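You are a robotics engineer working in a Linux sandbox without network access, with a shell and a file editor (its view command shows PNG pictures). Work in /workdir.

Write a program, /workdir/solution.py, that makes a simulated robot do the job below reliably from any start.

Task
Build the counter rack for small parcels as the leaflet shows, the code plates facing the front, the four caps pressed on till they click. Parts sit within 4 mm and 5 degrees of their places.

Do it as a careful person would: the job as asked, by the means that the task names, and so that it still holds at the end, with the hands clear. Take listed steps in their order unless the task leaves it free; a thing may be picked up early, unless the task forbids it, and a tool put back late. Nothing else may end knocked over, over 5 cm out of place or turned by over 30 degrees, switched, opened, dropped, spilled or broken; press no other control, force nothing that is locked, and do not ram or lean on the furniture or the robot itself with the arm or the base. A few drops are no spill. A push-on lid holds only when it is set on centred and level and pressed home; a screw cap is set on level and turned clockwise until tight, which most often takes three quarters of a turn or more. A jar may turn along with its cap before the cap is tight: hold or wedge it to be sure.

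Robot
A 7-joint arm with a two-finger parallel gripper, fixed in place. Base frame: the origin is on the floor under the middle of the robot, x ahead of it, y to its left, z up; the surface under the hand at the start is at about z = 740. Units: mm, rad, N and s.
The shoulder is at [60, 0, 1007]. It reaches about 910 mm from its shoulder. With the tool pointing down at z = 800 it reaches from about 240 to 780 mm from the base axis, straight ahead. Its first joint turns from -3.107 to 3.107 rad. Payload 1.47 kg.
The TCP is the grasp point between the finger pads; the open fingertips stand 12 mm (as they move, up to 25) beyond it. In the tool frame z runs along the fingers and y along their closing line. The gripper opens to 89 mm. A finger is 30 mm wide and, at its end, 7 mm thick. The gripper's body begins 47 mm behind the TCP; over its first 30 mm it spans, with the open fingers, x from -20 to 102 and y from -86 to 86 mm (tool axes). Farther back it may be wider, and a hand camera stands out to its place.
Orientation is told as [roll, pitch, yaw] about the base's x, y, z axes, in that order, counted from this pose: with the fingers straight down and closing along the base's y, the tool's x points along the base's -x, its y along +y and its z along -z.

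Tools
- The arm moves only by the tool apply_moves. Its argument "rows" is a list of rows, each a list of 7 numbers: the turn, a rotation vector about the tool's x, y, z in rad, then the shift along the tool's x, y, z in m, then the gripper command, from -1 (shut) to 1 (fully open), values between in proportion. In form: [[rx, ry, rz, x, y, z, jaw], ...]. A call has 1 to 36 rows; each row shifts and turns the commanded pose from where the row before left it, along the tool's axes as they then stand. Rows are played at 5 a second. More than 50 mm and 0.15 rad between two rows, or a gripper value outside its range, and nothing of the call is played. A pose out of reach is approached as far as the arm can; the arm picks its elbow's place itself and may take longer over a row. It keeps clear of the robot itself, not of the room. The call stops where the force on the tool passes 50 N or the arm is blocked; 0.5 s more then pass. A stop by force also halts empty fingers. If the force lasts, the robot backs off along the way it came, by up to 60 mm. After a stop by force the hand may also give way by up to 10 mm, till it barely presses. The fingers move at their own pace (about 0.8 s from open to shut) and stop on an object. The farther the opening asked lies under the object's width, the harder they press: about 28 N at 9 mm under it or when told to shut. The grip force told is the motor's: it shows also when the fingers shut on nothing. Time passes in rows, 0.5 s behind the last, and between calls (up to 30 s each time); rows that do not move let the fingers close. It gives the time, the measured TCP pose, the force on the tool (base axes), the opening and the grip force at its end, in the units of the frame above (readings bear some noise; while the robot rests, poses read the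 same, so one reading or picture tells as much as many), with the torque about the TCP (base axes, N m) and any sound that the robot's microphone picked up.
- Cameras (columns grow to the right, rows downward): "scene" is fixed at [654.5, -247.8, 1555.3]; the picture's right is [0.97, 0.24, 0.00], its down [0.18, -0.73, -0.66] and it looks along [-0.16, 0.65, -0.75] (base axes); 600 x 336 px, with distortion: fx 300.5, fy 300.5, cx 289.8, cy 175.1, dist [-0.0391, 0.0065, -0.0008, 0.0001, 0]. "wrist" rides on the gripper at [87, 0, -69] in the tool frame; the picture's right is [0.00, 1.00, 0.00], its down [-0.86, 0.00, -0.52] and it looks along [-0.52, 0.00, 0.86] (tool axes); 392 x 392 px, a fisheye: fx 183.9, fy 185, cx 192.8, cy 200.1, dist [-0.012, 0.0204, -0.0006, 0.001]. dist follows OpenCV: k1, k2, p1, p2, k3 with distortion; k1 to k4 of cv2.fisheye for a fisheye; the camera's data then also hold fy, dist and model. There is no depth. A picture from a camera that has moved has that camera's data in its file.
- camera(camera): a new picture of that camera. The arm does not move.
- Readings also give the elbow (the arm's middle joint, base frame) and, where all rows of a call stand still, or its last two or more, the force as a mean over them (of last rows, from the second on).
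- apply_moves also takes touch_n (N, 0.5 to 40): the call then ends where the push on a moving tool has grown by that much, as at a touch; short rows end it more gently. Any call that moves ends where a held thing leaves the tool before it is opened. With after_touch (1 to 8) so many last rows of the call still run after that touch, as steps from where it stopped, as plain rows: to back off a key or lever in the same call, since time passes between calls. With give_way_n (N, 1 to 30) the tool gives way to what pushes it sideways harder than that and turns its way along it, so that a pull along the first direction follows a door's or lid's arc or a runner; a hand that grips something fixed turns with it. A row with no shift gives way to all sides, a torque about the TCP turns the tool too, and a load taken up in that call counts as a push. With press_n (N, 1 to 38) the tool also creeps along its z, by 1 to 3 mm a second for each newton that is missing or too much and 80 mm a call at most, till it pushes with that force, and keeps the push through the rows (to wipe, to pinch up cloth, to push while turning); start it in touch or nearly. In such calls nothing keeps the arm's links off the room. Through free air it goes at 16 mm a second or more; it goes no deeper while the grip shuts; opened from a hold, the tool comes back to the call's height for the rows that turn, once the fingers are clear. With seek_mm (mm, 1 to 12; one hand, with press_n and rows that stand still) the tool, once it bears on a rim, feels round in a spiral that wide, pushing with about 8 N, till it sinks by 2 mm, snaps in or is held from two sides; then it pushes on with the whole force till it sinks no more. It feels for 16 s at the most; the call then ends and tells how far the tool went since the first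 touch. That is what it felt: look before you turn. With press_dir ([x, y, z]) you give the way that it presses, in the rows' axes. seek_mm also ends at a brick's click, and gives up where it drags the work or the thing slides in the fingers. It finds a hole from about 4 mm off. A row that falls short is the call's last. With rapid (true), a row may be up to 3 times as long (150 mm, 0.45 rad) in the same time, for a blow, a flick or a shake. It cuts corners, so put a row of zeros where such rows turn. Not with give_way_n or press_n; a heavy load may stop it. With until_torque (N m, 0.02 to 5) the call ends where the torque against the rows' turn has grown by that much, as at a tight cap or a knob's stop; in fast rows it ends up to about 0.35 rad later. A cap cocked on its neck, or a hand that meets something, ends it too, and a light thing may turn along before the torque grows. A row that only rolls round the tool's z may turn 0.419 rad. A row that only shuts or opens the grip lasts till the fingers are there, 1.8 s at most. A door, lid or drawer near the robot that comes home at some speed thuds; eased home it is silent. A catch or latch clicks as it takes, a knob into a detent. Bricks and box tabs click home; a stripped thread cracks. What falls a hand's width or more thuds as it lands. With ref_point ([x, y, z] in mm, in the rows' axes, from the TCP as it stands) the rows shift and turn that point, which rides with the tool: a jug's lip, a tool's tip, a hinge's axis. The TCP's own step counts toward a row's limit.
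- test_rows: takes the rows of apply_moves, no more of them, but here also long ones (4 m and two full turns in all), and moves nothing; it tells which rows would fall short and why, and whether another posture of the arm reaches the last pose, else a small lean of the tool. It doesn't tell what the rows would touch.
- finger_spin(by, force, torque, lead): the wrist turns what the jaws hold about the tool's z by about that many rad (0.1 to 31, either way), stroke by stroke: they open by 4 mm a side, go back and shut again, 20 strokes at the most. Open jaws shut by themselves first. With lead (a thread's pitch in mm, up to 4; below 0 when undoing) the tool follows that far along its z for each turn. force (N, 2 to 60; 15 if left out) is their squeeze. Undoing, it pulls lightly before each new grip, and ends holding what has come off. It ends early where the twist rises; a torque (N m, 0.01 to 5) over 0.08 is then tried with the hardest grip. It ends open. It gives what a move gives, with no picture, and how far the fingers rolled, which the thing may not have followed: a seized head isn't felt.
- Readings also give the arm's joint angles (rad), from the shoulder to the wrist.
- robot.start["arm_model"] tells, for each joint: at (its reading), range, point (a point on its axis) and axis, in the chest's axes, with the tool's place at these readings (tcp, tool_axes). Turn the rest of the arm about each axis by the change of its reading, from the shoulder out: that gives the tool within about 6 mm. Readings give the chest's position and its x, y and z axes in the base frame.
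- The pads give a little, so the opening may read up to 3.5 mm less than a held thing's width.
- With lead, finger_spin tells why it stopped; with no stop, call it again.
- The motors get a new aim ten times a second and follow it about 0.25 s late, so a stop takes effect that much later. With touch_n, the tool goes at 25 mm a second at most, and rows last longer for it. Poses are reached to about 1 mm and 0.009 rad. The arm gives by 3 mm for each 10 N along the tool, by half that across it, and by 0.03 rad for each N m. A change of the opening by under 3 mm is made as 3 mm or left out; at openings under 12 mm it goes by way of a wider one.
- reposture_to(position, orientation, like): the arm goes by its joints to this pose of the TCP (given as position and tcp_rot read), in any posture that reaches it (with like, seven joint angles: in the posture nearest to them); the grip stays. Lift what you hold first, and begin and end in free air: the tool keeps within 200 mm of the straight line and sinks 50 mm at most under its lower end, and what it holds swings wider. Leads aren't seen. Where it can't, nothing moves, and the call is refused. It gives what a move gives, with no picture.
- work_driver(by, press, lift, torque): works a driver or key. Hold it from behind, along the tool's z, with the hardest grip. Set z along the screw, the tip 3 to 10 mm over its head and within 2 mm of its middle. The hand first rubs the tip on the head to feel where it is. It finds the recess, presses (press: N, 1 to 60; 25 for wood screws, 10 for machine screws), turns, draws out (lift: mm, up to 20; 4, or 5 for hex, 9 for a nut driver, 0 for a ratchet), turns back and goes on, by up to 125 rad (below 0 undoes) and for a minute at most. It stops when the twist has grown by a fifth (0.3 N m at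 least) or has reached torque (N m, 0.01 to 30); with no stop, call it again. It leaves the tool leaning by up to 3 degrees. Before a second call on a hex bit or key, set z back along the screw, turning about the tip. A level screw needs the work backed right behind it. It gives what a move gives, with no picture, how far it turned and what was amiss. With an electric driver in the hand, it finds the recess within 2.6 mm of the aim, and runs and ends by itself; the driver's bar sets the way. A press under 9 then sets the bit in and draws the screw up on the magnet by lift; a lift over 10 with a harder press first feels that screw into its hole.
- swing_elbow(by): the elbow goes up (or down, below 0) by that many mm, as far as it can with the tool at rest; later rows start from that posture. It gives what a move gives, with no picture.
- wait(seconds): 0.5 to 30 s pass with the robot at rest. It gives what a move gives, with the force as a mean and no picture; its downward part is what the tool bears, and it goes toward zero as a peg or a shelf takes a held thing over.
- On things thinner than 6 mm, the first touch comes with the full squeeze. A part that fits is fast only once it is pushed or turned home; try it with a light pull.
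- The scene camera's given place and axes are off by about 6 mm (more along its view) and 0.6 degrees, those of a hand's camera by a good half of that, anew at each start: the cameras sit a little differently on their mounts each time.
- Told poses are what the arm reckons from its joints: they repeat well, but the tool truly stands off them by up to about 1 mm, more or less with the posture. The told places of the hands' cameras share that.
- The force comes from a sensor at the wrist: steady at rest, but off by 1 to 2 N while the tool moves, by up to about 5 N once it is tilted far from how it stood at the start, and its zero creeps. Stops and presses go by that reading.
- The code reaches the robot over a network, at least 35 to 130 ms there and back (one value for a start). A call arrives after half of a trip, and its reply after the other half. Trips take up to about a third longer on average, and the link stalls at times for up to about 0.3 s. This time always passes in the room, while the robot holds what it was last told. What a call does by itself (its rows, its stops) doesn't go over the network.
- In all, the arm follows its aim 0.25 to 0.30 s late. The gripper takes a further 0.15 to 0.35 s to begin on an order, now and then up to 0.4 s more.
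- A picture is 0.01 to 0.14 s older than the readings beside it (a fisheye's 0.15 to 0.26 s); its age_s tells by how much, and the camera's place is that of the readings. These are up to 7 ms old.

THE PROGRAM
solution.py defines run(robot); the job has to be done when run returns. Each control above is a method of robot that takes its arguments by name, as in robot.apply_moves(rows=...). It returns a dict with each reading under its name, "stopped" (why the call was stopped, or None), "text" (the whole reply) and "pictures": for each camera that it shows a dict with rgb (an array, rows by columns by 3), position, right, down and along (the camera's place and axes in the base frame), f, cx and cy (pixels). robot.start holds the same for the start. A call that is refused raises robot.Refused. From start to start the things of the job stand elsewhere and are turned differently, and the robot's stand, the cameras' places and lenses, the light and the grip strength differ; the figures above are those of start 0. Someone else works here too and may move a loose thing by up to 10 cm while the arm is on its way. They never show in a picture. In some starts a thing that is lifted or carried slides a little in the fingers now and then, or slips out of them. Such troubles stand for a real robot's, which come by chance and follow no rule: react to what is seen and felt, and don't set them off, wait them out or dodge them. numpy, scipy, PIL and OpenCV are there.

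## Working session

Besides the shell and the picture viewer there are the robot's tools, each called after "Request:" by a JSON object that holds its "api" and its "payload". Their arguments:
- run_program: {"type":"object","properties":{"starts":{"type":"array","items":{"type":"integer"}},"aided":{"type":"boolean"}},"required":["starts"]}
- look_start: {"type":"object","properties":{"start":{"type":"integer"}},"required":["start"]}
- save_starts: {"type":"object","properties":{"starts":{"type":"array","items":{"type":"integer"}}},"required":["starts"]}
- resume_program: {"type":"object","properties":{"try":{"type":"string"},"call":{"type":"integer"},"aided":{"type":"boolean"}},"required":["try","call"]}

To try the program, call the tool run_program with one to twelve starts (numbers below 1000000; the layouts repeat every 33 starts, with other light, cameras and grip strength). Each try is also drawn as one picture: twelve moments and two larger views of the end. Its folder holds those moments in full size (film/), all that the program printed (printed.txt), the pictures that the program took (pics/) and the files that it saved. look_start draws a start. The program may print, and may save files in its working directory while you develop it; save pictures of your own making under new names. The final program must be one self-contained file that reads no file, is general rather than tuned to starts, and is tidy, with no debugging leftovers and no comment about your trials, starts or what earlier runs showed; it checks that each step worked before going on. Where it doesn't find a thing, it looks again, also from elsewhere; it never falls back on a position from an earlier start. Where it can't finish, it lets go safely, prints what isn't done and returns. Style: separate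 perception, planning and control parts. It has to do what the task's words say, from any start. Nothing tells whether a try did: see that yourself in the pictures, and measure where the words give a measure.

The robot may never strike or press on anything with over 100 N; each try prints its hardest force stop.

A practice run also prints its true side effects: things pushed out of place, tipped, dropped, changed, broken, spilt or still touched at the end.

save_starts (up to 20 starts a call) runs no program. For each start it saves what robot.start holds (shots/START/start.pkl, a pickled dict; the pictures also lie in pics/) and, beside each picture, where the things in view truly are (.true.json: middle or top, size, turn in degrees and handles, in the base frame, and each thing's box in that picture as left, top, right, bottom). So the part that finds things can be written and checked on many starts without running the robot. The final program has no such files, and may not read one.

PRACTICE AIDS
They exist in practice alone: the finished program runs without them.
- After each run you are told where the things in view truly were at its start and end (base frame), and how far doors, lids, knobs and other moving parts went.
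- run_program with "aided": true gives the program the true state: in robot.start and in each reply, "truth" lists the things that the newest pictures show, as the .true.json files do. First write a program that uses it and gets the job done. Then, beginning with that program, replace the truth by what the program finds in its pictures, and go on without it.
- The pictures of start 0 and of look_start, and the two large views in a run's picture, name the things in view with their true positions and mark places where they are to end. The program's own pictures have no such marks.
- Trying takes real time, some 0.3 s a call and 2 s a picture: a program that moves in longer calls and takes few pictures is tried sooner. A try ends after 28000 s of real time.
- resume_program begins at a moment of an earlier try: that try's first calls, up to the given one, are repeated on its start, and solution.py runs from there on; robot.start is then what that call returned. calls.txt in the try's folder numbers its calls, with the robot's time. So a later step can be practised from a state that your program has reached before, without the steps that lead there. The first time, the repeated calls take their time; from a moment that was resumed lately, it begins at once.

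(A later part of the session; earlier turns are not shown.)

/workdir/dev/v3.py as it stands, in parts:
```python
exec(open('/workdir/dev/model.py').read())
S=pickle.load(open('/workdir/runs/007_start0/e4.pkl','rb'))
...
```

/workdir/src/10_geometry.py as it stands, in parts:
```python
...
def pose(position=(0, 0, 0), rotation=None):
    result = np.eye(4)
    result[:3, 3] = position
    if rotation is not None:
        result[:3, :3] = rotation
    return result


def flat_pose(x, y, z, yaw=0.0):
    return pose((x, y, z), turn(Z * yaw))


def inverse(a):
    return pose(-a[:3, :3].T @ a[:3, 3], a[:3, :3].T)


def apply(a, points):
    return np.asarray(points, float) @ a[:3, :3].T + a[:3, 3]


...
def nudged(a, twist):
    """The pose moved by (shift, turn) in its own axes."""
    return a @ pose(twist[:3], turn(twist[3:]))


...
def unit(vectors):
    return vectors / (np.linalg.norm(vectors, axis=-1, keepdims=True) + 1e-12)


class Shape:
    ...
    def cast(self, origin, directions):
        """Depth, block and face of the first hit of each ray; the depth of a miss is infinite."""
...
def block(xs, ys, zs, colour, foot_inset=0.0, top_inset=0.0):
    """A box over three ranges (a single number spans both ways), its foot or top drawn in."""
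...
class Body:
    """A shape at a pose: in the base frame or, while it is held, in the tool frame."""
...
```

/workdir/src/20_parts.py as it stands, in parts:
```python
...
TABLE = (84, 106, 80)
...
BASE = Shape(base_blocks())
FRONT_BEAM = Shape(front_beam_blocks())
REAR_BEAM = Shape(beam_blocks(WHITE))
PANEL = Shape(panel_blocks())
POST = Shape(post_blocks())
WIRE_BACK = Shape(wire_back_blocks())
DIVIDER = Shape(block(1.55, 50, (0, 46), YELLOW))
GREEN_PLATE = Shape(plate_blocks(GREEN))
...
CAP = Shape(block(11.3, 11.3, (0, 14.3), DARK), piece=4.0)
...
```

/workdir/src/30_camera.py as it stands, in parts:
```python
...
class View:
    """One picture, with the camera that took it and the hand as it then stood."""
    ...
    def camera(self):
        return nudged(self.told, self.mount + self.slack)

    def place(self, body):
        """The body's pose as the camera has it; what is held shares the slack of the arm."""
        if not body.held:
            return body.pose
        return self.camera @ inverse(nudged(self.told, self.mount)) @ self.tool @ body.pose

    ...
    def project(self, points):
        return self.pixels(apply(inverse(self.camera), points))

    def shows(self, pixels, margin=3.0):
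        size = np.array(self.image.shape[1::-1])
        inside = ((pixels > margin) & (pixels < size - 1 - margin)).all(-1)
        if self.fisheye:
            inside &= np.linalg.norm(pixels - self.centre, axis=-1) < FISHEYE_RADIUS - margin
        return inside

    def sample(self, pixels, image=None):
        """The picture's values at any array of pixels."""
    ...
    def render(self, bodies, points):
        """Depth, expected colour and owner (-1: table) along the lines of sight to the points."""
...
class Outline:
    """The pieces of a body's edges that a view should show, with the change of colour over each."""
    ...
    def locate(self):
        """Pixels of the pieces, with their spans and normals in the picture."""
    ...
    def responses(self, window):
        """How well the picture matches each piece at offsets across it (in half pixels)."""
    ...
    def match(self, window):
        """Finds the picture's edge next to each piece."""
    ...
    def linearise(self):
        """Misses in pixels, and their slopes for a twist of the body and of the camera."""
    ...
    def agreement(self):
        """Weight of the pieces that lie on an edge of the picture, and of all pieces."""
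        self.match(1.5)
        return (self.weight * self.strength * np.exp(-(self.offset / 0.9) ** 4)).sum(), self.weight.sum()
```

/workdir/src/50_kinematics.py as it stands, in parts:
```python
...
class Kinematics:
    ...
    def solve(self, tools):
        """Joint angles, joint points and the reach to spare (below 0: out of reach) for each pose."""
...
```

```bash
cd /workdir; cat src/30_camera.py src/50_kinematics.py src/70_arm.py dev/rec.py dev/e6.py
```

```text
# ======================================================================================
# Perception: cameras and the fit of shapes to the edges in their pictures
# ======================================================================================

CAMERA_MOUNT = pose((86.8, 0.0, -69.3), turn(np.array([-0.4262, -0.4262, 1.5290])))
SIDE_SHADE = 0.55
FISHEYE_RADIUS = 190.0


class View:
    """One picture, with the camera that took it and the hand as it then stood."""

    def __init__(self, picture, opening, mount):
        self.image = picture["rgb"].astype(np.float32)
        self.focus = np.array([picture["f"], picture["fy"]])
        self.centre = np.array([picture["cx"], picture["cy"]])
        self.distortion = np.array(picture["dist"], float)
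        self.fisheye = picture["model"] == "fisheye"
        axes = np.array([picture["right"], picture["down"], picture["along"]]).T
        self.told = pose(picture["position"], Rotation.from_matrix(axes).as_matrix())
        self.tool = self.told @ inverse(CAMERA_MOUNT)
        self.mount = mount
        self.slack = np.zeros(6)
        self.hand = Body("hand", hand_shape(round(opening)), np.eye(4), held=True)

    @property
    def camera(self):
        return nudged(self.told, self.mount + self.slack)

    def place(self, body):
        """The body's pose as the camera has it; what is held shares the slack of the arm."""
        if not body.held:
            return body.pose
        return self.camera @ inverse(nudged(self.told, self.mount)) @ self.tool @ body.pose

    def pixels(self, local):
        """Pixels of points given in the camera's own frame."""
        x, y, z = np.moveaxis(local, -1, 0)
        k = self.distortion
        if self.fisheye:
            radius = np.hypot(x, y) + 1e-9
            angle = np.arctan2(radius, z)
            square = np.minimum(angle, 1.3) ** 2
            scale = angle * (1 + square * (k[0] + square * (k[1] + square * (k[2] + square * k[3]))))
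            u, v = x * scale / radius, y * scale / radius
        else:
            a, b = x / np.maximum(z, 1e-3), y / np.maximum(z, 1e-3)
            square = np.minimum(a * a + b * b, 3.0)
            scale = 1 + square * (k[0] + square * (k[1] + square * k[4]))
            u = a * scale + 2 * k[2] * a * b + k[3] * (square + 2 * a * a)
            v = b * scale + 2 * k[3] * a * b + k[2] * (square + 2 * b * b)
        return np.stack([u, v], -1) * self.focus + self.centre

    def project(self, points):
        return self.pixels(apply(inverse(self.camera), points))

    def shows(self, pixels, margin=3.0):
        size = np.array(self.image.shape[1::-1])
        inside = ((pixels > margin) & (pixels < size - 1 - margin)).all(-1)
        if self.fisheye:
            inside &= np.linalg.norm(pixels - self.centre, axis=-1) < FISHEYE_RADIUS - margin
        return inside

    def sample(self, pixels, image=None):
        """The picture's values at any array of pixels."""
        image = self.image if image is None else image
        flat = pixels.reshape(-1, 2).astype(np.float32)
        count = len(flat)
        grid = np.resize(flat, (count // 1024 + 1, 1024, 2))
        values = cv2.remap(image, grid, None, cv2.INTER_LINEAR, borderMode=cv2.BORDER_REPLICATE)
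        return values.reshape(-1, *image.shape[2:])[:count].reshape(*pixels.shape[:-1], *image.shape[2:])

    def render(self, bodies, points):
        """Depth, expected colour and owner (-1: table) along the lines of sight to the points."""
        eye = self.camera[:3, 3]
        directions = unit(points - eye)
        depth = (TABLE_Z - eye[2]) / np.minimum(directions[:, 2], -1e-3)
        colour, owner = np.tile(np.array(TABLE, float), (len(points), 1)), np.full(len(points), -1)
        for index, body in enumerate(bodies):
            at = self.place(body)
            reach, blocks, faces = body.shape.cast(apply(inverse(at), eye), directions @ at[:3, :3])
            hit = reach < depth
            upward = (body.shape.normals[blocks[hit], faces[hit]] @ at[2, :3]).clip(-0.3, 1)
            shade = SIDE_SHADE + (1 - SIDE_SHADE) * upward
            colour[hit] = body.shape.colours[blocks[hit]] * shade[:, None]
            depth[hit], owner[hit] = reach[hit], index
        return depth, colour, owner


class Outline:
    """The pieces of a body's edges that a view should show, with the change of colour over each."""

    def __init__(self, view, body, scene):
        self.view, self.body = view, body
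        at, eye = view.place(body), view.camera[:3, 3]
        points, spans = body.shape.edge_points, body.shape.edge_spans
        world, along = apply(at, points), spans @ at[:3, :3].T
        length = np.linalg.norm(view.project(world + along / 2) - view.project(world - along / 2), axis=1)
        keep = view.shows(view.project(world)) & (length > 0.8)
        points, spans, world, along, length = (a[keep] for a in (points, spans, world, along, length))
        across = unit(np.cross(along, world - eye))
        distance = np.linalg.norm(world - eye, axis=1)
        bodies = [body] + [b for b in scene if b is not body] + [view.hand] * (body is not view.hand)
        sides = [world + across * (distance * angle)[:, None] for angle in (-3e-4, 3e-4, -5e-3, 5e-3)]
        depth, colour, owner = (a.reshape(4, len(points), *a.shape[1:])
                                for a in view.render(bodies, np.concatenate(sides)))
        keep = ((owner[:2] == 0) & (np.abs(depth[:2] - distance) < 1.0)).any(0)
        if body is not view.hand:
            keep &= (owner != len(bodies) - 1).all(0)
        shadow = np.where(depth[:2] > distance + 3, 0.8, 1.0)[..., None]
        near, far = colour[:2] * shadow, colour[2:] * shadow
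        change = (near[1] - near[0] + far[1] - far[0]) / (near.sum(0) + far.sum(0) + 40) * 2
        contrast = np.linalg.norm(change, axis=1)
        keep &= contrast > 0.2
        self.points, self.spans = points[keep], spans[keep]
        self.across = across[keep] @ at[:3, :3]
        self.change = unit(change[keep])
        self.weight = np.minimum(contrast[keep], 0.7) / 0.7 * np.minimum(length[keep], 6) / 6

    def __len__(self):
        return len(self.points)

    def locate(self):
        """Pixels of the pieces, with their spans and normals in the picture."""
        to_camera = inverse(self.view.camera) @ self.view.place(self.body)
        middle, ahead, aside = (self.view.pixels(apply(to_camera, self.points + step))
                                for step in (0, self.spans * 0.01, self.across * 0.1))
        span = (ahead - middle) * 100
        normal = unit(span[:, ::-1] * [1, -1])
        return middle, span, normal * np.sign(((aside - middle) * normal).sum(1))[:, None]

    def responses(self, window):
        """How well the picture matches each piece at offsets across it (in half pixels)."""
        middle, span, normal = self.locate()
        steps = np.arange(-int(2 * window) - 2, int(2 * window) + 3) / 2
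        pixels = (middle[:, None, None] + normal[:, None, None] * steps[:, None, None]
                  + span[:, None, None] * np.array([-0.3, -0.1, 0.1, 0.3])[:, None])
        profile = self.view.sample(pixels).mean(2)
        level = profile.mean(1, keepdims=True) + 12
        slope = (profile[:, 2:] - profile[:, :-2]) / level
        response = (slope * self.change[:, None]).sum(-1)
        response *= (np.abs(response) / (np.linalg.norm(slope, axis=-1) + 1e-6))
        return steps[1:-1], response * self.view.shows(pixels[:, 1:-1, 0], 0), middle, normal

    def match(self, window):
        """Finds the picture's edge next to each piece."""
        steps, response, middle, self.normal = self.responses(window)
        before, here, after = response[:, :-2], response[:, 1:-1], response[:, 2:]
        peaks = np.where((here >= before) & (here > after), here.clip(0, None), 0)
        best = (np.sqrt(peaks) * np.exp(-0.7 * (steps[1:-1] / window) ** 2)).argmax(1)
        rows = np.arange(len(self))
        a, b, c = before[rows, best], here[rows, best], after[rows, best]
        self.offset = steps[1:-1][best] + (0.25 * (c - a) / np.maximum(2 * b - a - c, 1e-6)).clip(-0.3, 0.3)
        self.strength = ((peaks[rows, best] - 0.03) / 0.1).clip(0, 1)
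        self.found = middle + self.normal * self.offset[:, None]

    def linearise(self):
        """Misses in pixels, and their slopes for a twist of the body and of the camera."""
        to_camera = inverse(self.view.camera) @ self.view.place(self.body)
        local = apply(to_camera, self.points)
        here = self.view.pixels(local)
        slope = np.stack([((self.view.pixels(local + axis * 0.01) - here) * self.normal).sum(1)
                          for axis in np.eye(3)], 1) * 100
        own = slope @ to_camera[:3, :3]
        return (((here - self.found) * self.normal).sum(1), np.c_[own, np.cross(self.points, own)],
                -np.c_[slope, np.cross(local, slope)])

    def agreement(self):
        """Weight of the pieces that lie on an edge of the picture, and of all pieces."""
        self.match(1.5)
        return (self.weight * self.strength * np.exp(-(self.offset / 0.9) ** 4)).sum(), self.weight.sum()


# ======================================================================================
# Planning: the arm's reach
# ======================================================================================


class Kinematics:
    """The arm's joints for tool poses, with the elbow up and in the arm's upright plane."""

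    FREE = [0, 1, 3, 4, 5, 6]

    def __init__(self, start):
        model = start["arm_model"]
        chest = pose(start["chest position"], np.array(start["chest axes"]).T)
        self.rest, self.limits = np.array(model["at"]), np.array(model["range"])
        self.points = apply(chest, model["point"])
        self.axes = unit(np.array(model["axis"]) @ chest[:3, :3].T)
        self.tool = chest @ pose(model["tcp"], Rotation.from_matrix(np.array(model["tool_axes"]).T).as_matrix())
        self.shoulder = self.points[1]
        self.span = np.linalg.norm(self.points[[3, 4]] - self.points[[1, 3]], axis=1).sum()

    def forward(self, joints):
        """Tool poses, joint points and joint axes for rows of joint angles."""
        count = len(joints)
        frame = np.tile(np.eye(4), (count, 1, 1))
        points, axes = np.zeros((2, count, 7, 3))
        for i, (point, axis) in enumerate(zip(self.points, self.axes)):
            points[:, i], axes[:, i] = frame[:, :3] @ np.r_[point, 1], frame[:, :3, :3] @ axis
            step = np.tile(np.eye(4), (count, 1, 1))
            step[:, :3, :3] = turn(np.outer(joints[:, i] - self.rest[i], axis))
            step[:, :3, 3] = point - step[:, :3, :3] @ point
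            frame = frame @ step
        return frame @ self.tool, points, axes

    def bearing(self, tool):
        return np.arctan2(tool[..., 1, 3] - self.shoulder[1], tool[..., 0, 3] - self.shoulder[0])

    def solve(self, tools):
        """Joint angles, joint points and the reach to spare (below 0: out of reach) for each pose."""
        tools = np.asarray(tools)
        joints = np.tile([0, 0.3, 0, 1.6, 0, 1.2, 0], (len(tools), 1))
        joints[:, 0] = self.bearing(tools)
        joints[:, 6] = joints[:, 0] - np.arctan2(-tools[:, 0, 1], tools[:, 1, 1]) - np.pi
        for _ in range(30):
            reached, points, axes = self.forward(joints)
            miss = np.c_[(tools - reached)[:, :3, 3] / 300,
                         turn_vector(tools[:, :3, :3] @ reached[:, :3, :3].transpose(0, 2, 1))]
            if np.abs(miss).max() < 1e-4:
                break
            slopes = np.concatenate([np.cross(axes, reached[:, None, :3, 3] - points) / 300, axes], 2)[:, self.FREE]
            normal = slopes @ slopes.transpose(0, 2, 1) + 1e-3 * np.eye(6)
            step = np.linalg.solve(normal, slopes @ miss[..., None])[..., 0]
            joints[:, self.FREE] += step * np.minimum(1, 0.4 / (np.abs(step).max(1, keepdims=True) + 1e-9))
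            joints[:, 3] = joints[:, 3].clip(0.45)
        joints[:, 6] = (joints[:, 6] + np.pi) % (2 * np.pi) - np.pi
        spare = self.span - np.linalg.norm(points[:, 4] - self.shoulder, axis=1)
        allowed = ((joints > self.limits[:, 0] + 0.04) & (joints < self.limits[:, 1] - 0.04)).all(1)
        return joints, points, np.where(allowed & (np.abs(miss).max(1) < 2e-3), spare, -1.0)


# ======================================================================================
# Control: the arm and the hand
# ======================================================================================


class Arm:
    """Moves the tool through poses and takes pictures, all in the frame of the wrist camera."""

    def __init__(self, robot):
        self.robot = robot
        self.reading = robot.start
        self.mount = np.zeros(6)
        self.offsets = []
        self.heard = ""
        self.jaw = self.opening
        self.view_of(robot.start["pictures"]["wrist"])
        self.aim = self.tool

    @property
    def offset(self):
        """From the arm's own reckoning to the one that goes with its pictures."""
        return np.median(self.offsets[-9:], axis=0)

    @property
    def tool(self):
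        rotation = Rotation.from_euler("xyz", self.reading["tcp_rot"]).as_matrix() @ FINGERS_DOWN
        return pose(self.reading["position"] + self.offset, rotation)

    @property
    def opening(self):
        return self.reading["grip_width"]

    @property
    def force(self):
        return np.array(self.reading.get("mean force", self.reading["force"]))

    def view_of(self, picture):
        view = View(picture, self.opening, self.mount)
        self.offsets.append(view.tool[:3, 3] - self.reading["position"])
        return view

    def look(self):
        before = self.offset
        view = self.view_of(self.robot.camera(camera="wrist")["pictures"]["wrist"])
        self.aim = shifted(self.aim, self.offset - before)
        return view

    def note(self, reply):
        self.reading = reply
        self.heard += " " + str(reply.get("heard", ""))
        return reply["stopped"]

    def reposture(self, tool, joints):
        orientation = Rotation.from_matrix(tool[:3, :3] @ FINGERS_DOWN).as_euler("xyz")
        stopped = self.note(self.robot.reposture_to(position=(tool[:3, 3] - self.offset).tolist(),
                                                    orientation=orientation.tolist(), like=joints.tolist()))
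        self.aim = self.tool if stopped else tool
        return stopped

    def follow(self, tools, step=45.0, rest=1, **options):
        """Goes through the poses, at most `step` mm a row; returns why it stopped, or None."""
        path = [self.aim]
        for tool in tools:
            start = path[-1]
            distance, angle = gap(start, tool)
            count = int(np.ceil(max(distance / step, angle / 0.14, 1e-6)))
            path += [between(start, tool, (k + 1) / count) for k in range(count)]
        path += [path[-1]] * rest
        for first in range(0, len(path) - 1, 36):
            leg = path[first:first + 37]
            twists = [twist_between(a, b) for a, b in zip(leg, leg[1:])]
            jaw = float(np.clip(2 * self.jaw / MAX_OPENING - 1, -1, 1))
            rows = [[*twist[3:].tolist(), *(twist[:3] / 1000).tolist(), jaw] for twist in twists]
            stopped = self.note(self.robot.apply_moves(rows=rows, **options))
            distance, angle = gap(leg[-1], self.tool)
            if stopped or distance > 6 or angle > 0.04:
                self.aim = self.tool
                return stopped or "fell short"
            self.aim = between(leg[-1], self.tool, 0.4 if np.linalg.norm(self.force) < 2 else 0)
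        return None

    def set_jaw(self, opening):
        self.jaw = opening
        self.follow([], rest=5)


import pickle as _pickle
class _Rec:
    def __init__(s,robot): s._r=robot;s.start=robot.start;s.Refused=robot.Refused;s.log=[('start',{},robot.start)]
    def __getattr__(s,name):
        f=getattr(s._r,name)
        def call(**kw):
            r=f(**kw);s.log.append((name,kw,r));return r
        return call
    def save(s): _pickle.dump(s.log,open('log.pkl','wb'))
def run(robot):
    robot=_Rec(robot);arm=Arm(robot);kin=Kinematics(robot.start)
    tools=[]
    for az in np.radians([-30,0,30,60,90]):
        R=turn(Z*(az+np.pi/2))@turn(Y*0.541)@FINGERS_DOWN
        cam=kin.shoulder*[1,1,0]+[500*np.cos(az),500*np.sin(az),1150]
        tools.append(pose(cam-R@CAMERA_MOUNT[:3,3],R))
    if kin.bearing(arm.tool)>.5:tools=tools[::-1]
    q,_,sp=kin.solve(tools)
    arm.follow([shifted(arm.aim,Z*max(0,1080-arm.aim[2,3]))])
    st=arm.reposture(shifted(tools[0],Z*30),q[0]);arm.jaw=89
    for t,qq in zip(tools,q):
        st=st or arm.follow([t],rest=2);arm.look()
    print(st,np.round(sp),np.round(q[-1],2),arm.reading['joint angles'],np.round(arm.offset,1),np.round(np.std(arm.offsets,0),2))
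    robot.camera(camera='scene')
    robot.save()
```

View /workdir/start0/pics/000_scene.png

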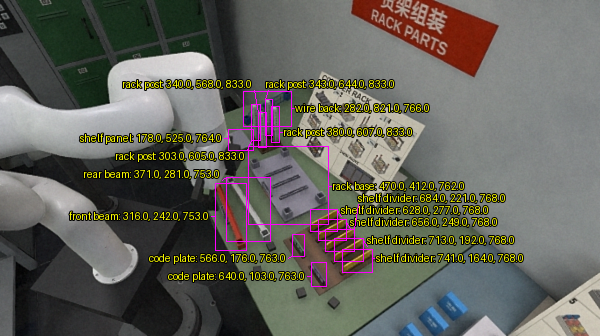

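```bash
cd /workdir; cat > dev/common.py <<'EOF'
import sys,pickle,glob,json,os,time
sys.path.insert(0,'/workdir')
src=''.join(open(f).read() for f in sorted(glob.glob('/workdir/src/*.py')))
exec(compile(src,'/workdir/dev/_all.py','exec'));open('/workdir/dev/_all.py','w').write(src)
np.set_printoptions(precision=2,suppress=True,linewidth=170)
def loadlog(p): return pickle.load(open(p,'rb'))
def save(img,name,scale=1):
    img=np.clip(img,0,255).astype(np.uint8)
    if scale!=1: img=cv2.resize(img,None,fx=scale,fy=scale,interpolation=cv2.INTER_CUBIC)
    cv2.imwrite('/workdir/dev/'+name,img[...,::-1] if img.ndim==3 else img)
def tile(imgs,cols):
    h=max(i.shape[0] for i in imgs);w=max(i.shape[1] for i in imgs)
    rows=-(-len(imgs)//cols);out=np.zeros((rows*h,cols*w,3),np.float32)
    for k,i in enumerate(imgs):
        if i.ndim==2:i=np.repeat(i[...,None],3,2)
        out[k//cols*h:k//cols*h+i.shape[0],k%cols*w:k%cols*w+i.shape[1]]=i
    return out
EOF
cat > dev/s1.py <<'EOF'
exec(open('/workdir/dev/common.py').read())
L=loadlog('runs/009_start3/log.pkl')
print([l[0] for l in L])
imgs=[l[2]['pictures']['wrist']['rgb'] for l in L if l[0]=='camera' and l[1]['camera']=='wrist']
save(tile(imgs,3),'a.png',1.3)
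for t in L[-1][2]['truth']: print(t)
EOF
python dev/s1.py
```

```text
['start', 'apply_moves', 'reposture_to', 'apply_moves', 'camera', 'apply_moves', 'camera', 'apply_moves', 'camera', 'apply_moves', 'camera', 'apply_moves', 'camera', 'camera']
{'name': 'rack base', 'centre': [539.0, 288.0, 762.0], 'size': [284.0, 164.0, 44.0], 'yaw': -46.0, 'tilt': 0, 'foot_top_z': [740.0, 784.0]}
{'name': 'rack post', 'centre': [378.0, 538.0, 833.0], 'size': [22.0, 22.0, 175.0], 'yaw': -45.0, 'tilt': 0, 'foot_top_z': [746.0, 921.0]}
{'name': 'rack post', 'centre': [415.0, 501.0, 833.0], 'size': [22.0, 22.0, 175.0], 'yaw': -45.0, 'tilt': 0, 'foot_top_z': [746.0, 921.0]}
{'name': 'rack post', 'centre': [339.0, 499.0, 833.0], 'size': [22.0, 22.0, 175.0], 'yaw': -45.0, 'tilt': 0, 'foot_top_z': [746.0, 921.0]}
{'name': 'rack post', 'centre': [375.0, 462.0, 833.0], 'size': [22.0, 22.0, 175.0], 'yaw': -45.0, 'tilt': 0, 'foot_top_z': [746.0, 921.0]}
{'name': 'front beam', 'centre': [373.0, 123.0, 753.0], 'size': [274.0, 30.0, 26.0], 'yaw': -45.0, 'tilt': 0, 'foot_top_z': [740.0, 766.0]}
{'name': 'rear beam', 'centre': [381.0, 191.0, 753.0], 'size': [274.0, 25.0, 26.0], 'yaw': 139.0, 'tilt': 0, 'foot_top_z': [740.0, 766.0]}
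{'name': 'shelf panel', 'centre': [160.0, 382.0, 761.0], 'size': [224.0, 111.0, 19.0], 'yaw': -33.0, 'tilt': 7, 'foot_top_z': [743.0, 780.0]}
{'name': 'wire back', 'centre': [270.0, 634.0, 766.0], 'size': [274.0, 24.0, 52.0], 'yaw': -171.0, 'tilt': 0, 'foot_top_z': [740.0, 792.0]}
{'name': 'shelf divider', 'centre': [720.0, 115.0, 768.0], 'size': [3.0, 100.0, 46.0], 'yaw': -45.0, 'tilt': 0, 'foot_top_z': [745.0, 791.0]}
{'name': 'shelf divider', 'centre': [748.0, 86.0, 768.0], 'size': [3.0, 100.0, 46.0], 'yaw': -45.0, 'tilt': 0, 'foot_top_z': [745.0, 791.0]}
{'name': 'shelf divider', 'centre': [776.0, 58.0, 768.0], 'size': [3.0, 100.0, 46.0], 'yaw': -45.0, 'tilt': 0, 'foot_top_z': [745.0, 791.0]}
{'name': 'code plate', 'centre': [675.0, -4.0, 763.0], 'size': [64.0, 4.0, 36.0], 'yaw': -45.0, 'tilt': 0, 'foot_top_z': [745.0, 781.0]}
{'name': 'post cap', 'centre': [562.0, 47.0, 747.0], 'size': [23.0, 23.0, 15.0], 'yaw': -40.0, 'tilt': 0, 'foot_top_z': [740.0, 755.0]}
{'name': 'post cap', 'centre': [538.0, 103.0, 747.0], 'size': [23.0, 23.0, 15.0], 'yaw': -85.0, 'tilt': 0, 'foot_top_z': [740.0, 755.0]}
{'name': 'post cap', 'centre': [509.0, -42.0, 747.0], 'size': [23.0, 23.0, 15.0], 'yaw': -23.0, 'tilt': 0, 'foot_top_z': [740.0, 755.0]}
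```

View /workdir/dev/a.png

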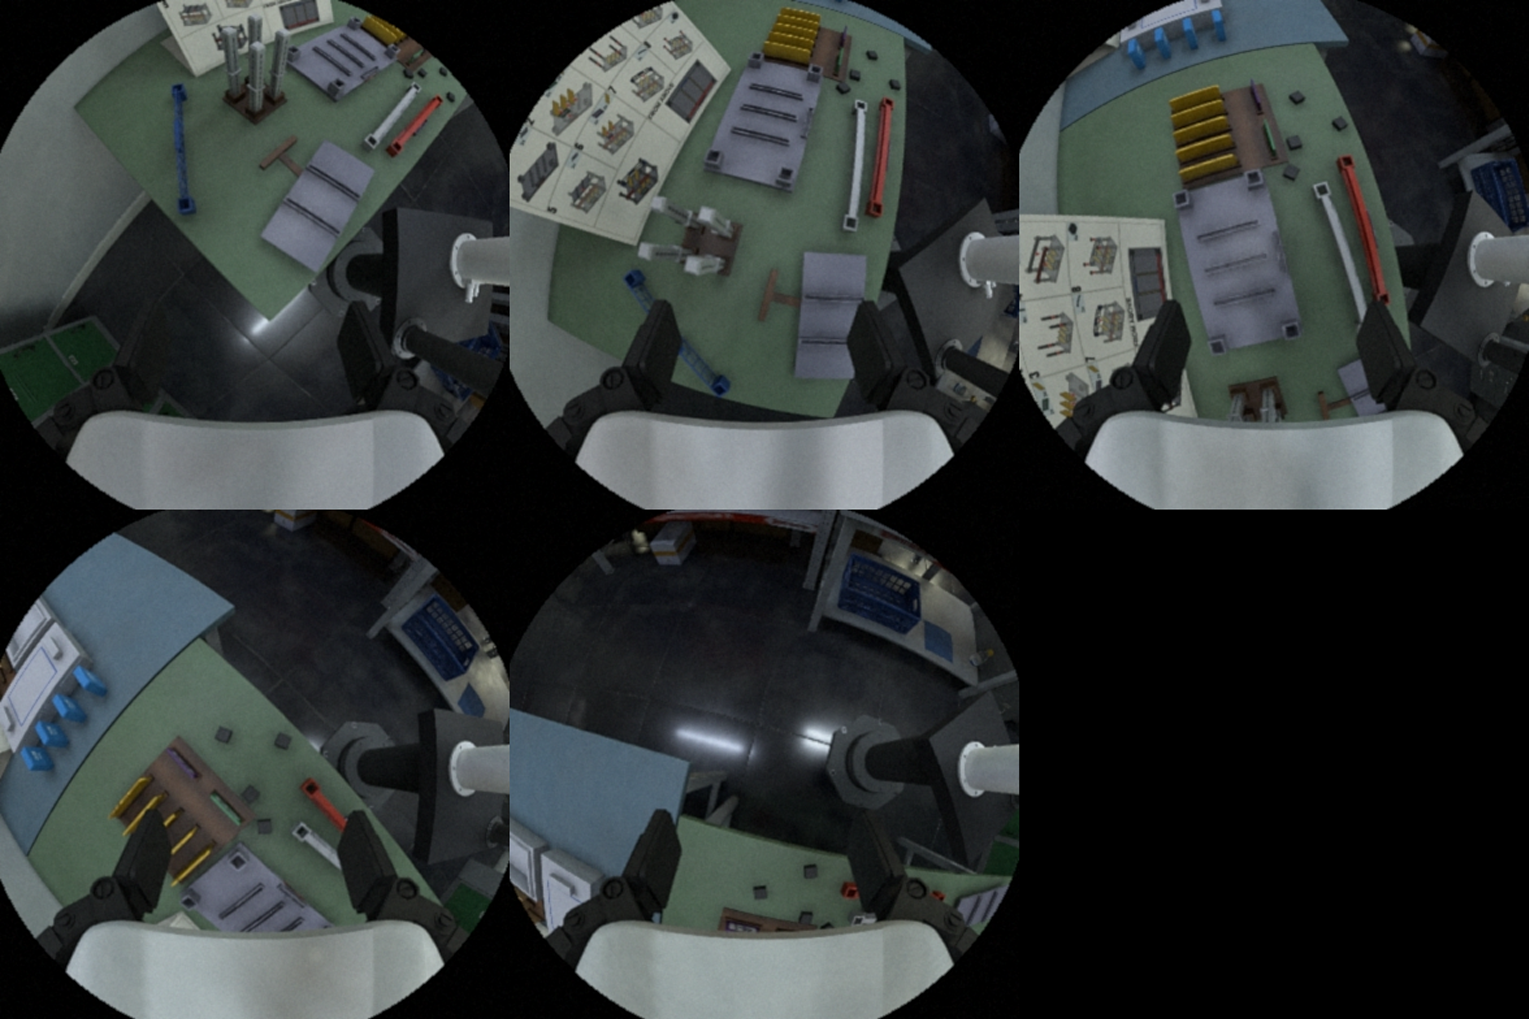

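```bash
cd /workdir; cat > dev/s2.py <<'EOF'
exec(open('/workdir/dev/common.py').read())
def views(n):
    L=loadlog(f'runs/009_start{n}/log.pkl')
    return [View(l[2]['pictures']['wrist'],89,np.zeros(6)) for l in L if l[0]=='camera' and l[1]['camera']=='wrist'],L
if __name__=='__main__':
    xs,ys=np.arange(1000,-100,-3.),np.arange(1000,-400,-3.)
    P=np.stack(np.meshgrid(xs,ys,[750.],indexing='ij'),-1)[:,:,0]
    out=[]
    for n in (1,3,6,11,12,13,19,22,25,27,28,30):
        V,L=views(n)
        best=np.full(P.shape[:2],-1.);img=np.zeros(P.shape)
        for v in V:
            px=v.project(P);d=unit(P-v.camera[:3,3])
            sub=d[::4,::4].reshape(-1,3);at=v.place(v.hand)
            hit=np.isfinite(v.hand.shape.cast(apply(inverse(at),v.camera[:3,3]),sub@at[:3,:3])[0]).reshape(d[::4,::4].shape[:2])
            hit=cv2.resize(cv2.dilate(hit.astype(np.uint8),np.ones((5,5))),P.shape[1::-1],interpolation=cv2.INTER_NEAREST)>0
            w=np.where(v.shows(px)&~hit,-d[...,2],-1)
            m=w>best;img[m]=v.sample(px)[m];best[m]=w[m]
        cv2.putText(img,str(n),(5,20),0,.7,(255,255,0),2) if 0 else None
        out.append(img*1.3)
    save(tile(out,4),'a.png')
EOF
python dev/s2.py
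```

```text
(no output)
```

View /workdir/dev/a.png

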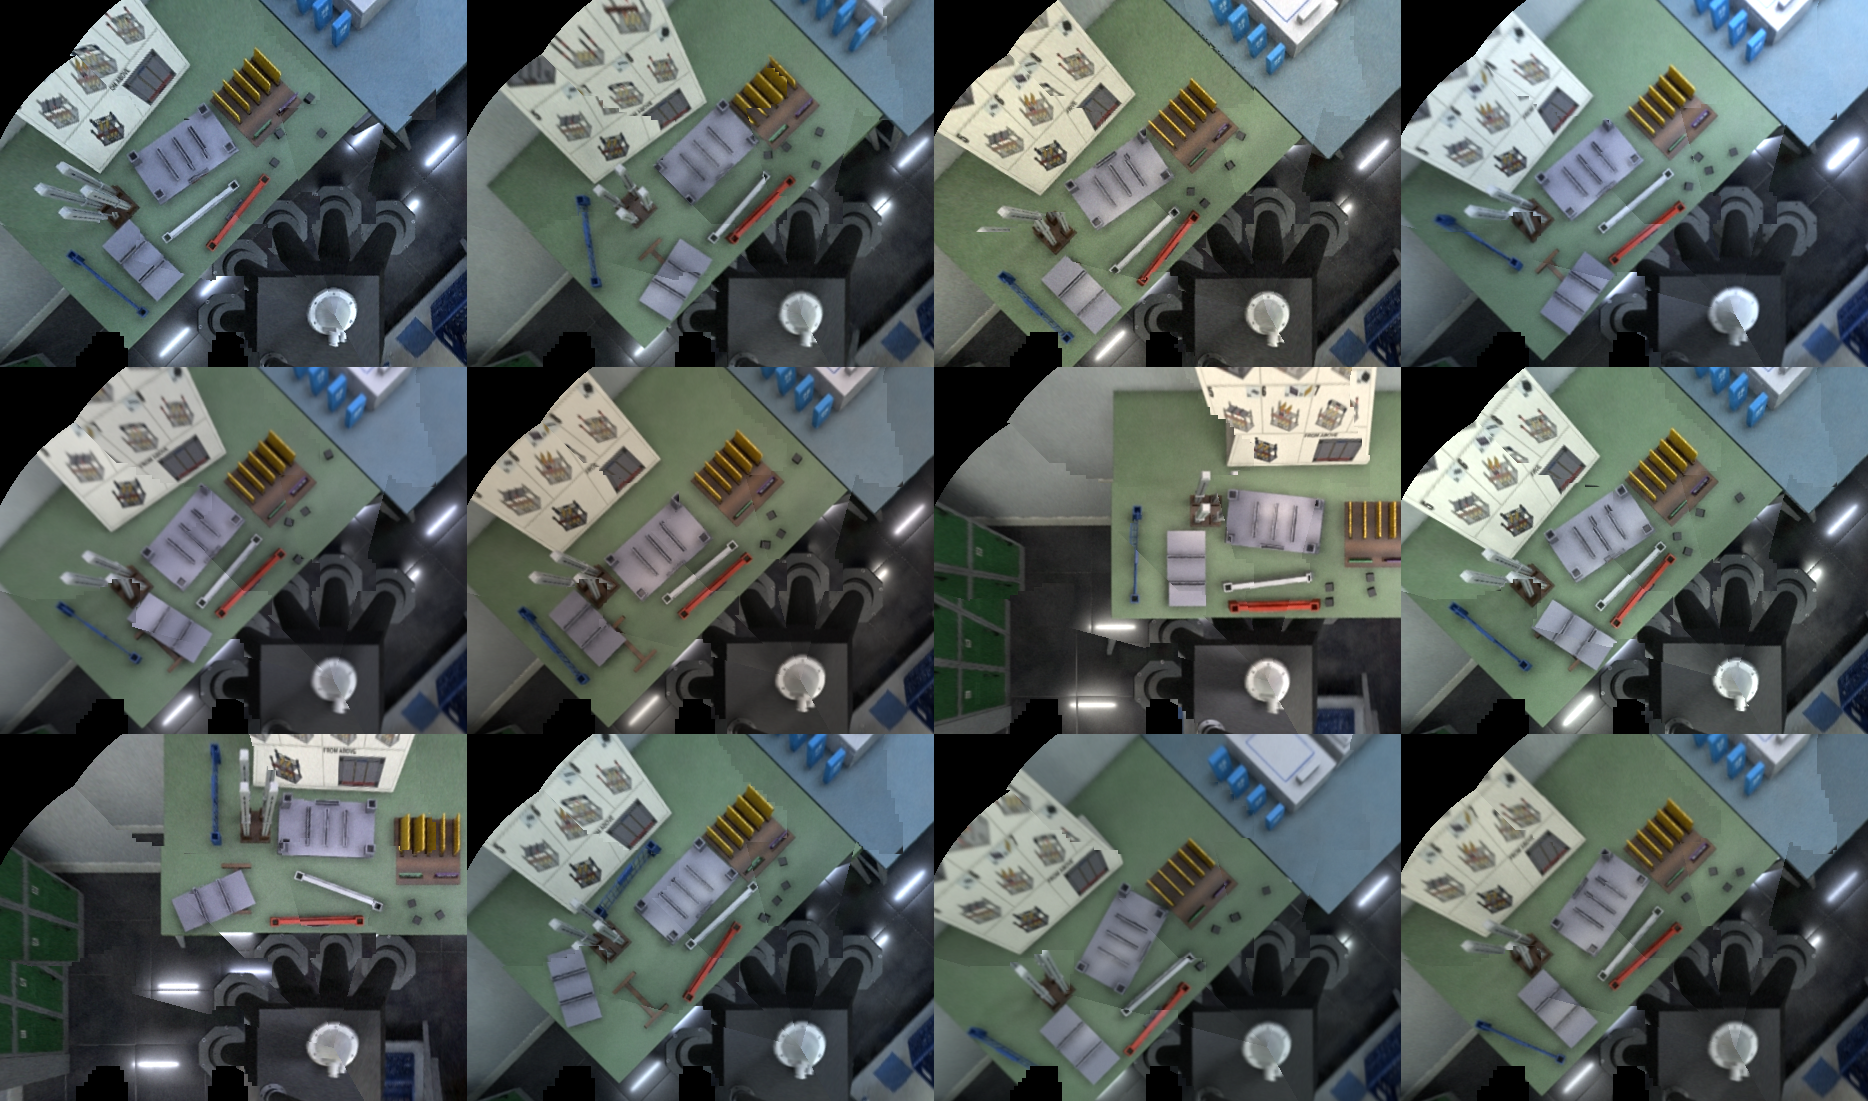

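```bash
cd /workdir; cat dev/fit1.py | head -90; python - <<'EOF'
import json,glob
for n in (0,27,3):
    t=json.load(open(glob.glob(f'/workdir/shots/{n}/pics/*scene.true.json')[0]))
    print(type(t), (t.keys() if isinstance(t,dict) else t[0].keys()))
EOF
```

```text
exec(open('/workdir/dev/model.py').read())
S=pickle.load(open('/workdir/runs/006_start0/e3.pkl','rb'))
mount=np.zeros(6)
N=nominal(pickle.load(open('shots/0/start.pkl','rb')));V={k:View(r['pictures']['wrist'],told_of(r['pictures']['wrist'])@inverse(N),88.9,mount) for k,r in S.items()}
truth=json.load(open('/workdir/shots/0/pics/000_scene.true.json'))['things']
bodies=from_truth(truth,P)
for x,y,a in((488,161,-50),(473,80,-60)):
    pass
flat=[.5,.5,.05,1e-4,1e-4,.008]
t=time.time()
free={b:flat for b in bodies if b.name in('rack base','front beam','rear beam','shelf divider','green','purple')}
solve(list(V.values()),bodies,free,[],P,[5,5,4,3,3,2],slack=.3)
print(time.time()-t)
pickle.dump((mount,[b.pose for b in bodies]),open('/workdir/dev/fit1.pkl','wb'))
cv2.imwrite('/workdir/dev/a.png',np.vstack([np.hstack([draw(V[k],bodies,sc=2,crop=(0,0,392,300)) for k in ks]) for ks in(('base_a','base_g'),('fbeam_b','panel_a'))]))
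<class 'dict'> dict_keys(['time_s', 'things'])
<class 'dict'> dict_keys(['time_s', 'things'])
<class 'dict'> dict_keys(['time_s', 'things'])
```

```bash
cd /workdir; cat > src/35_fit.py <<'EOF'
class Freedom:
    """How far a body may be from where it is thought to be: six spreads about a pivot in it."""

    def __init__(self, body, spread, pivot=np.eye(4)):
        self.body, self.spread, self.pivot = body, np.array(spread, float), pivot
        self.origin, self.twist = body.pose, np.zeros(6)
        rotation = pivot[:3, :3]
        self.chain = np.block([[rotation, np.cross(pivot[:3, 3], rotation.T).T], [0 * rotation, rotation]])

    def move(self, step):
        self.twist = self.twist + step
        self.body.pose = nudged(self.origin @ self.pivot, self.twist) @ inverse(self.pivot)


def sweep(views, scene, freedom):
    """Tries a grid of poses over the body's freest axes and keeps the one that meets most edges."""
    window, tables, slopes, weights = 16, [], [], []
    for outline in (Outline(view, freedom.body, scene) for view in views):
        if len(outline):
            outline.match(1.5)
            slopes.append(outline.linearise()[1] @ freedom.chain)
            tables.append((outline.responses(window)[1] / 0.12).clip(0, 1))
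            weights.append(outline.weight)
    if not tables:
        return
    table, slope, weight = (np.concatenate(a).astype(np.float32) for a in (tables, slopes, weights))
    motion = np.sqrt(weight @ slope ** 2 / weight.sum()) * 2.5 * freedom.spread
    counts = np.where(motion >= np.sort(motion)[-3], np.minimum(np.floor(motion / 0.6), 9), 0).astype(int)
    shares = np.array(list(itertools.product(*(np.arange(-n, n + 1) / max(n, 1) for n in counts))))
    twists = (shares * 2.5 * freedom.spread).astype(np.float32)
    blur = max(0.8, 0.9 * (motion / np.maximum(counts, 1))[counts > 0].max(initial=0))
    table = cv2.GaussianBlur(table * weight[:, None], (0, 0), blur, sigmaY=0.01)
    table[:, [0, -1]] = 0
    columns = np.rint(2 * twists @ slope.T + table.shape[1] // 2).astype(np.int32).clip(0, table.shape[1] - 1)
    scores = table[np.arange(len(table)), columns].sum(1)
    freedom.move(twists[(scores * (1 - 0.06 * (shares ** 2).sum(1))).argmax()])


def fit(views, scene, freedoms, mount_spread=1e-6, windows=(3.0, 2.0, 1.5)):
    """Moves the bodies, and the camera within its slack, until their edges lie on the pictures' edges.

    Returns, for each body, the weight of the edges that were found and of all that should be seen.
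    """
    first_view = 6 * len(freedoms)
    spread = np.concatenate([f.spread for f in freedoms] + [ARM_SLACK] * len(views) + [np.zeros(6) + mount_spread])
    mount, start = views[0].mount, views[0].mount.copy()
    for window in windows:
        outlines = [(i, k, Outline(view, freedom.body, scene))
                    for i, freedom in enumerate(freedoms) for k, view in enumerate(views)]
        outlines = [entry for entry in outlines if len(entry[2])]
        for _ in range(3):
            state = np.concatenate([f.twist for f in freedoms] + [v.slack for v in views] + [mount - start])
            normal, pull = np.eye(len(spread)), -state / spread
            for i, k, outline in outlines:
                outline.match(window)
                miss, by_body, by_camera = outline.linearise()
                slope = np.c_[by_body @ freedoms[i].chain, by_camera * (not outline.body.held), by_camera]
                index = np.r_[6 * i:6 * i + 6, first_view + 6 * k:first_view + 6 * k + 6, -6:0]
                slope *= spread[index]
                weight = outline.weight * outline.strength / (1 + (miss / (0.35 * window)) ** 2) ** 2 / PIXEL_NOISE ** 2
                normal[np.ix_(index, index)] += slope.T @ (slope * weight[:, None])
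                pull[index] -= slope.T @ (miss * weight)
            steps = (np.linalg.solve(normal, pull) * spread).reshape(-1, 6)
            for freedom, step in zip(freedoms, steps):
                freedom.move(step)
            for view, step in zip(views, steps[len(freedoms):]):
                view.slack += step
            mount += steps[-1]
    evidence = np.zeros((len(freedoms), 2))
    for i, _, outline in outlines:
        evidence[i] += outline.agreement()
    return evidence


EOF
sed -i 's/^FISHEYE_RADIUS = 190.0/FISHEYE_RADIUS = 190.0\nPIXEL_NOISE = 0.5\nARM_SLACK = np.repeat([0.35, 0.0005], 3)\nMOUNT_SPREAD = np.repeat([3.0, 0.006], 3)/' src/30_camera.py
cat >> dev/common.py <<'EOF'
def survey_views(n):
    L=loadlog(f'/workdir/runs/009_start{n}/log.pkl');m=np.zeros(6)
    return [View(l[2]['pictures']['wrist'],89,m) for l in L if l[0]=='camera' and l[1]['camera']=='wrist'],L
SURV=(1,3,6,11,12,13,19,22,25,27,28,30)
def truth_of(L):
    T={}
    for l in L:
        for t in l[2].get('truth') or []:
            T[(t['name'],tuple(np.round(np.array(t['centre'])/3)))]=t
    return list(T.values())
def from_truth(T):
    B=[]
    for t in T:
        n=t['name'];c=t['centre'];y=np.radians(t['yaw']);z=t['foot_top_z'][0]
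        sh={'rack base':BASE,'rack post':POST,'front beam':FRONT_BEAM,'rear beam':REAR_BEAM,'shelf panel':PANEL,'wire back':WIRE_BACK,'shelf divider':DIVIDER,'code plate':GREEN_PLATE,'post cap':CAP}.get(n)
        if sh is None: continue
        p=flat_pose(c[0],c[1],z,y);mid=(sh.low+sh.high)/2
        if n=='shelf panel':p[2,3]=c[2]-9.5
        p=p@pose((-mid[0],-mid[1],0))
        B.append(Body(n,sh,p))
    return B
def draw(view,bodies,sc=2,crop=None,show=None,gain=1.3):
    img=cv2.resize(np.clip(view.image*gain,0,255).astype(np.uint8),None,fx=sc,fy=sc,interpolation=cv2.INTER_CUBIC)
    for b in (bodies if show is None else show):
        o=Outline(view,b,bodies)
        if not len(o):continue
        o.agreement();m,s,_=o.locate();good=o.strength*np.exp(-(o.offset/.9)**4)>.5
        for a,d,g in zip(m,s,good):
            p,q=(((a+k*d*.3+.5)*sc-.5)*16 for k in(-1,1))
            cv2.line(img,tuple(int(v) for v in p),tuple(int(v) for v in q),(0,255,255) if g else (255,0,255),1,cv2.LINE_AA,4)
    if crop: img=img[crop[1]*sc:crop[3]*sc,crop[0]*sc:crop[2]*sc]
    return img
EOF
cat > dev/s3.py <<'EOF'
exec(open('/workdir/dev/common.py').read())
stats={}
for n in SURV:
    V,L=survey_views(n);B=from_truth(truth_of(L));t=time.time()
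    F=[Freedom(b,[.5,.5,.1,1e-4,1e-4,.008]) for b in B if b.name in('rack base','front beam','rear beam','wire back','post cap')]
    ev=fit(V,B,F,MOUNT_SPREAD,(4,3,1.5))
    print(n,V[0].mount*[1,1,1,1e3,1e3,1e3],[(f.body.name[:7],int(e[1]),round(e[0]/max(e[1],1e-6),2)) for f,e in zip(F,ev)],round(time.time()-t,1))
    if n==3: save(tile([draw(v,B) for v in V[1:3]],2),'a.png')
    for v in V:
        im=v.image;G=im[...,1];tab=(G>1.1*im[...,0])&(G>1.1*im[...,2])&(G>50)
        if tab.sum()<5000: continue
        ref=np.median(im[tab],0)
        P=np.stack(np.meshgrid(np.arange(0,1000,4.),np.arange(-500,1000,4.),[760.]),-1).reshape(-1,3)
        P=P[(np.linalg.norm(P[:,:2]-v.camera[:2,3],axis=1)<330)]
        P=P[v.shows(v.project(P))]
        d,c,o=v.render(B+[v.hand],P);col=v.sample(v.project(P))*np.array(TABLE)/ref
        stats.setdefault('ref',[]).append(ref[None])
        stats.setdefault('table',[]).append(col[(o<0)&(v.sample(v.project(P),tab.astype(np.float32))>.9)][::20])
        for i,b in enumerate(B): stats.setdefault(b.name,[]).append(col[o==i])
for k,c in stats.items():
    c=np.concatenate(c)+4;f=np.c_[np.log(c[:,0]/c[:,1]),np.log(c[:,2]/c[:,1]),c.mean(1)-4]
    print(k,len(c),np.median(c,0)-4,np.percentile(f,[10,30,50,70,90],axis=0).T.round(2).tolist())
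EOF
python dev/s3.py
```

```text
1 [ 4.66 -0.71  3.02 -0.34  7.03  2.31] [('rack ba', 676, np.float64(0.82)), ('front b', 286, np.float64(0.72)), ('rear be', 248, np.float64(0.91)), ('wire ba', 203, np.float64(0.77))] 1.4
3 [-0.82  1.96  0.38 -6.05 -4.92 -7.39] [('rack ba', 772, np.float64(0.71)), ('front b', 307, np.float64(0.72)), ('rear be', 177, np.float64(0.81)), ('wire ba', 275, np.float64(0.54)), ('post ca', 27, np.float64(0.86)), ('post ca', 26, np.float64(0.91)), ('post ca', 24, np.float64(0.92))] 1.6
6 [-1.23  0.45  0.82  3.16 -1.8   3.49] [('rack ba', 697, np.float64(0.81)), ('front b', 240, np.float64(0.72)), ('rear be', 189, np.float64(0.91)), ('wire ba', 204, np.float64(0.58))] 1.2
11 [ 2.92 -0.04 -4.88 -3.64  1.7   1.83] [('rack ba', 658, np.float64(0.69)), ('front b', 228, np.float64(0.66)), ('rear be', 222, np.float64(0.81)), ('wire ba', 146, np.float64(0.65))] 1.3
12 [ 1.53  0.42  2.45 -3.84 -1.73  2.6 ] [('rack ba', 703, np.float64(0.67)), ('front b', 314, np.float64(0.63)), ('rear be', 228, np.float64(0.79)), ('wire ba', 153, np.float64(0.58))] 1.2
13 [ 1.54  2.74 -1.21 -1.51  3.8   3.3 ] [('rack ba', 697, np.float64(0.75)), ('front b', 306, np.float64(0.73)), ('rear be', 226, np.float64(0.9)), ('wire ba', 194, np.float64(0.55)), ('post ca', 32, np.float64(0.92))] 1.3
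19 [ 1.    1.06  0.29  1.57 -4.8   3.17] [('rack ba', 848, np.float64(0.75)), ('front b', 434, np.float64(0.77)), ('rear be', 210, np.float64(0.87)), ('wire ba', 340, np.float64(0.6))] 1.5
22 [ 1.63  4.91  5.02 -1.11  0.97  6.25] [('rack ba', 726, np.float64(0.77)), ('front b', 306, np.float64(0.72)), ('rear be', 218, np.float64(0.94)), ('wire ba', 168, np.float64(0.79))] 1.3
25 [ 3.03  3.86 -2.76 -3.87  2.23  2.69] [('rack ba', 601, np.float64(0.75)), ('front b', 334, np.float64(0.72)), ('rear be', 218, np.float64(0.83)), ('wire ba', 167, np.float64(0.64))] 1.3
27 [ 5.2   3.03 -4.35  2.77 -0.74  7.09] [('rack ba', 725, np.float64(0.74)), ('front b', 246, np.float64(0.74)), ('rear be', 222, np.float64(0.88)), ('wire ba', 306, np.float64(0.6)), ('post ca', 24, np.float64(0.95)), ('post ca', 23, np.float64(0.92))] 1.7
28 [ 1.68  0.1  -3.12  6.4   0.28  3.94] [('rack ba', 665, np.float64(0.62)), ('front b', 163, np.float64(0.65)), ('rear be', 189, np.float64(0.75)), ('wire ba', 146, np.float64(0.42)), ('post ca', 24, np.float64(0.9)), ('post ca', 22, np.float64(0.91))] 1.3
30 [ 6.84 -1.82 -3.82  0.59 -2.54  4.08] [('rack ba', 710, np.float64(0.67)), ('front b', 249, np.float64(0.64)), ('rear be', 208, np.float64(0.8)), ('wire ba', 199, np.float64(0.54)), ('post ca', 24, np.float64(0.86)), ('post ca', 24, np.float64(0.79)), ('post ca', 26, np.float64(0.87)), ('post ca', 21, np.float64(0.9))] 1.7
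ref 54 [75.5 92.  76.5] [[-0.23, -0.2, -0.17, -0.15, -0.12], [-0.24, -0.2, -0.16, -0.14, -0.12], [72.1, 76.3, 82.17, 86.03, 94.57]]
table 12404 [ 84.23 106.16  80.2 ] [[-0.24, -0.23, -0.22, -0.21, -0.2], [-0.29, -0.28, -0.27, -0.25, -0.24], [75.9, 84.98, 90.21, 94.99, 100.46]]
rack base 77113 [105.61 113.18 114.77] [[-0.09, -0.08, -0.07, -0.06, -0.05], [-0.03, 0.0, 0.02, 0.03, 0.04], [70.02, 97.89, 111.18, 119.92, 130.56]]
rack post 10596 [ 88.26 100.09  89.27] [[-0.14, -0.12, -0.11, -0.09, -0.04], [-0.17, -0.12, -0.1, -0.09, -0.06], [58.0, 80.87, 92.54, 105.02, 130.12]]
front beam 11378 [105.76  59.99  48.66] [[0.24, 0.47, 0.59, 0.71, 0.89], [-0.33, -0.25, -0.2, -0.15, -0.09], [39.74, 56.43, 72.17, 84.92, 103.74]]
rear beam 11479 [126.55 139.28 129.29] [[-0.13, -0.11, -0.09, -0.08, -0.07], [-0.13, -0.09, -0.07, -0.06, -0.04], [69.68, 109.23, 131.72, 150.57, 173.04]]
shelf panel 37753 [103.86 112.81 115.12] [[-0.1, -0.09, -0.08, -0.07, -0.05], [-0.02, 0.01, 0.02, 0.03, 0.05], [82.18, 101.07, 110.52, 120.27, 133.86]]
wire back 4754 [43.36 62.55 72.15] [[-0.55, -0.4, -0.34, -0.3, -0.26], [-0.04, 0.06, 0.18, 0.32, 0.44], [36.37, 51.79, 59.54, 67.56, 76.93]]
shelf divider 12897 [77.9  64.02 15.61] [[0.08, 0.13, 0.16, 0.2, 0.23], [-1.84, -1.44, -1.11, -0.86, -0.66], [35.03, 44.54, 51.11, 65.79, 105.64]]
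code plate 2110 [63.68 68.07 66.28] [[-0.35, -0.27, -0.06, 0.07, 0.15], [-0.34, -0.26, -0.15, 0.06, 0.19], [33.14, 53.23, 68.31, 76.08, 87.33]]
post cap 1239 [50.83 58.2  51.44] [[-0.22, -0.17, -0.14, -0.11, -0.08], [-0.23, -0.17, -0.12, -0.08, -0.04], [33.67, 48.33, 53.6, 60.3, 67.6]]
```

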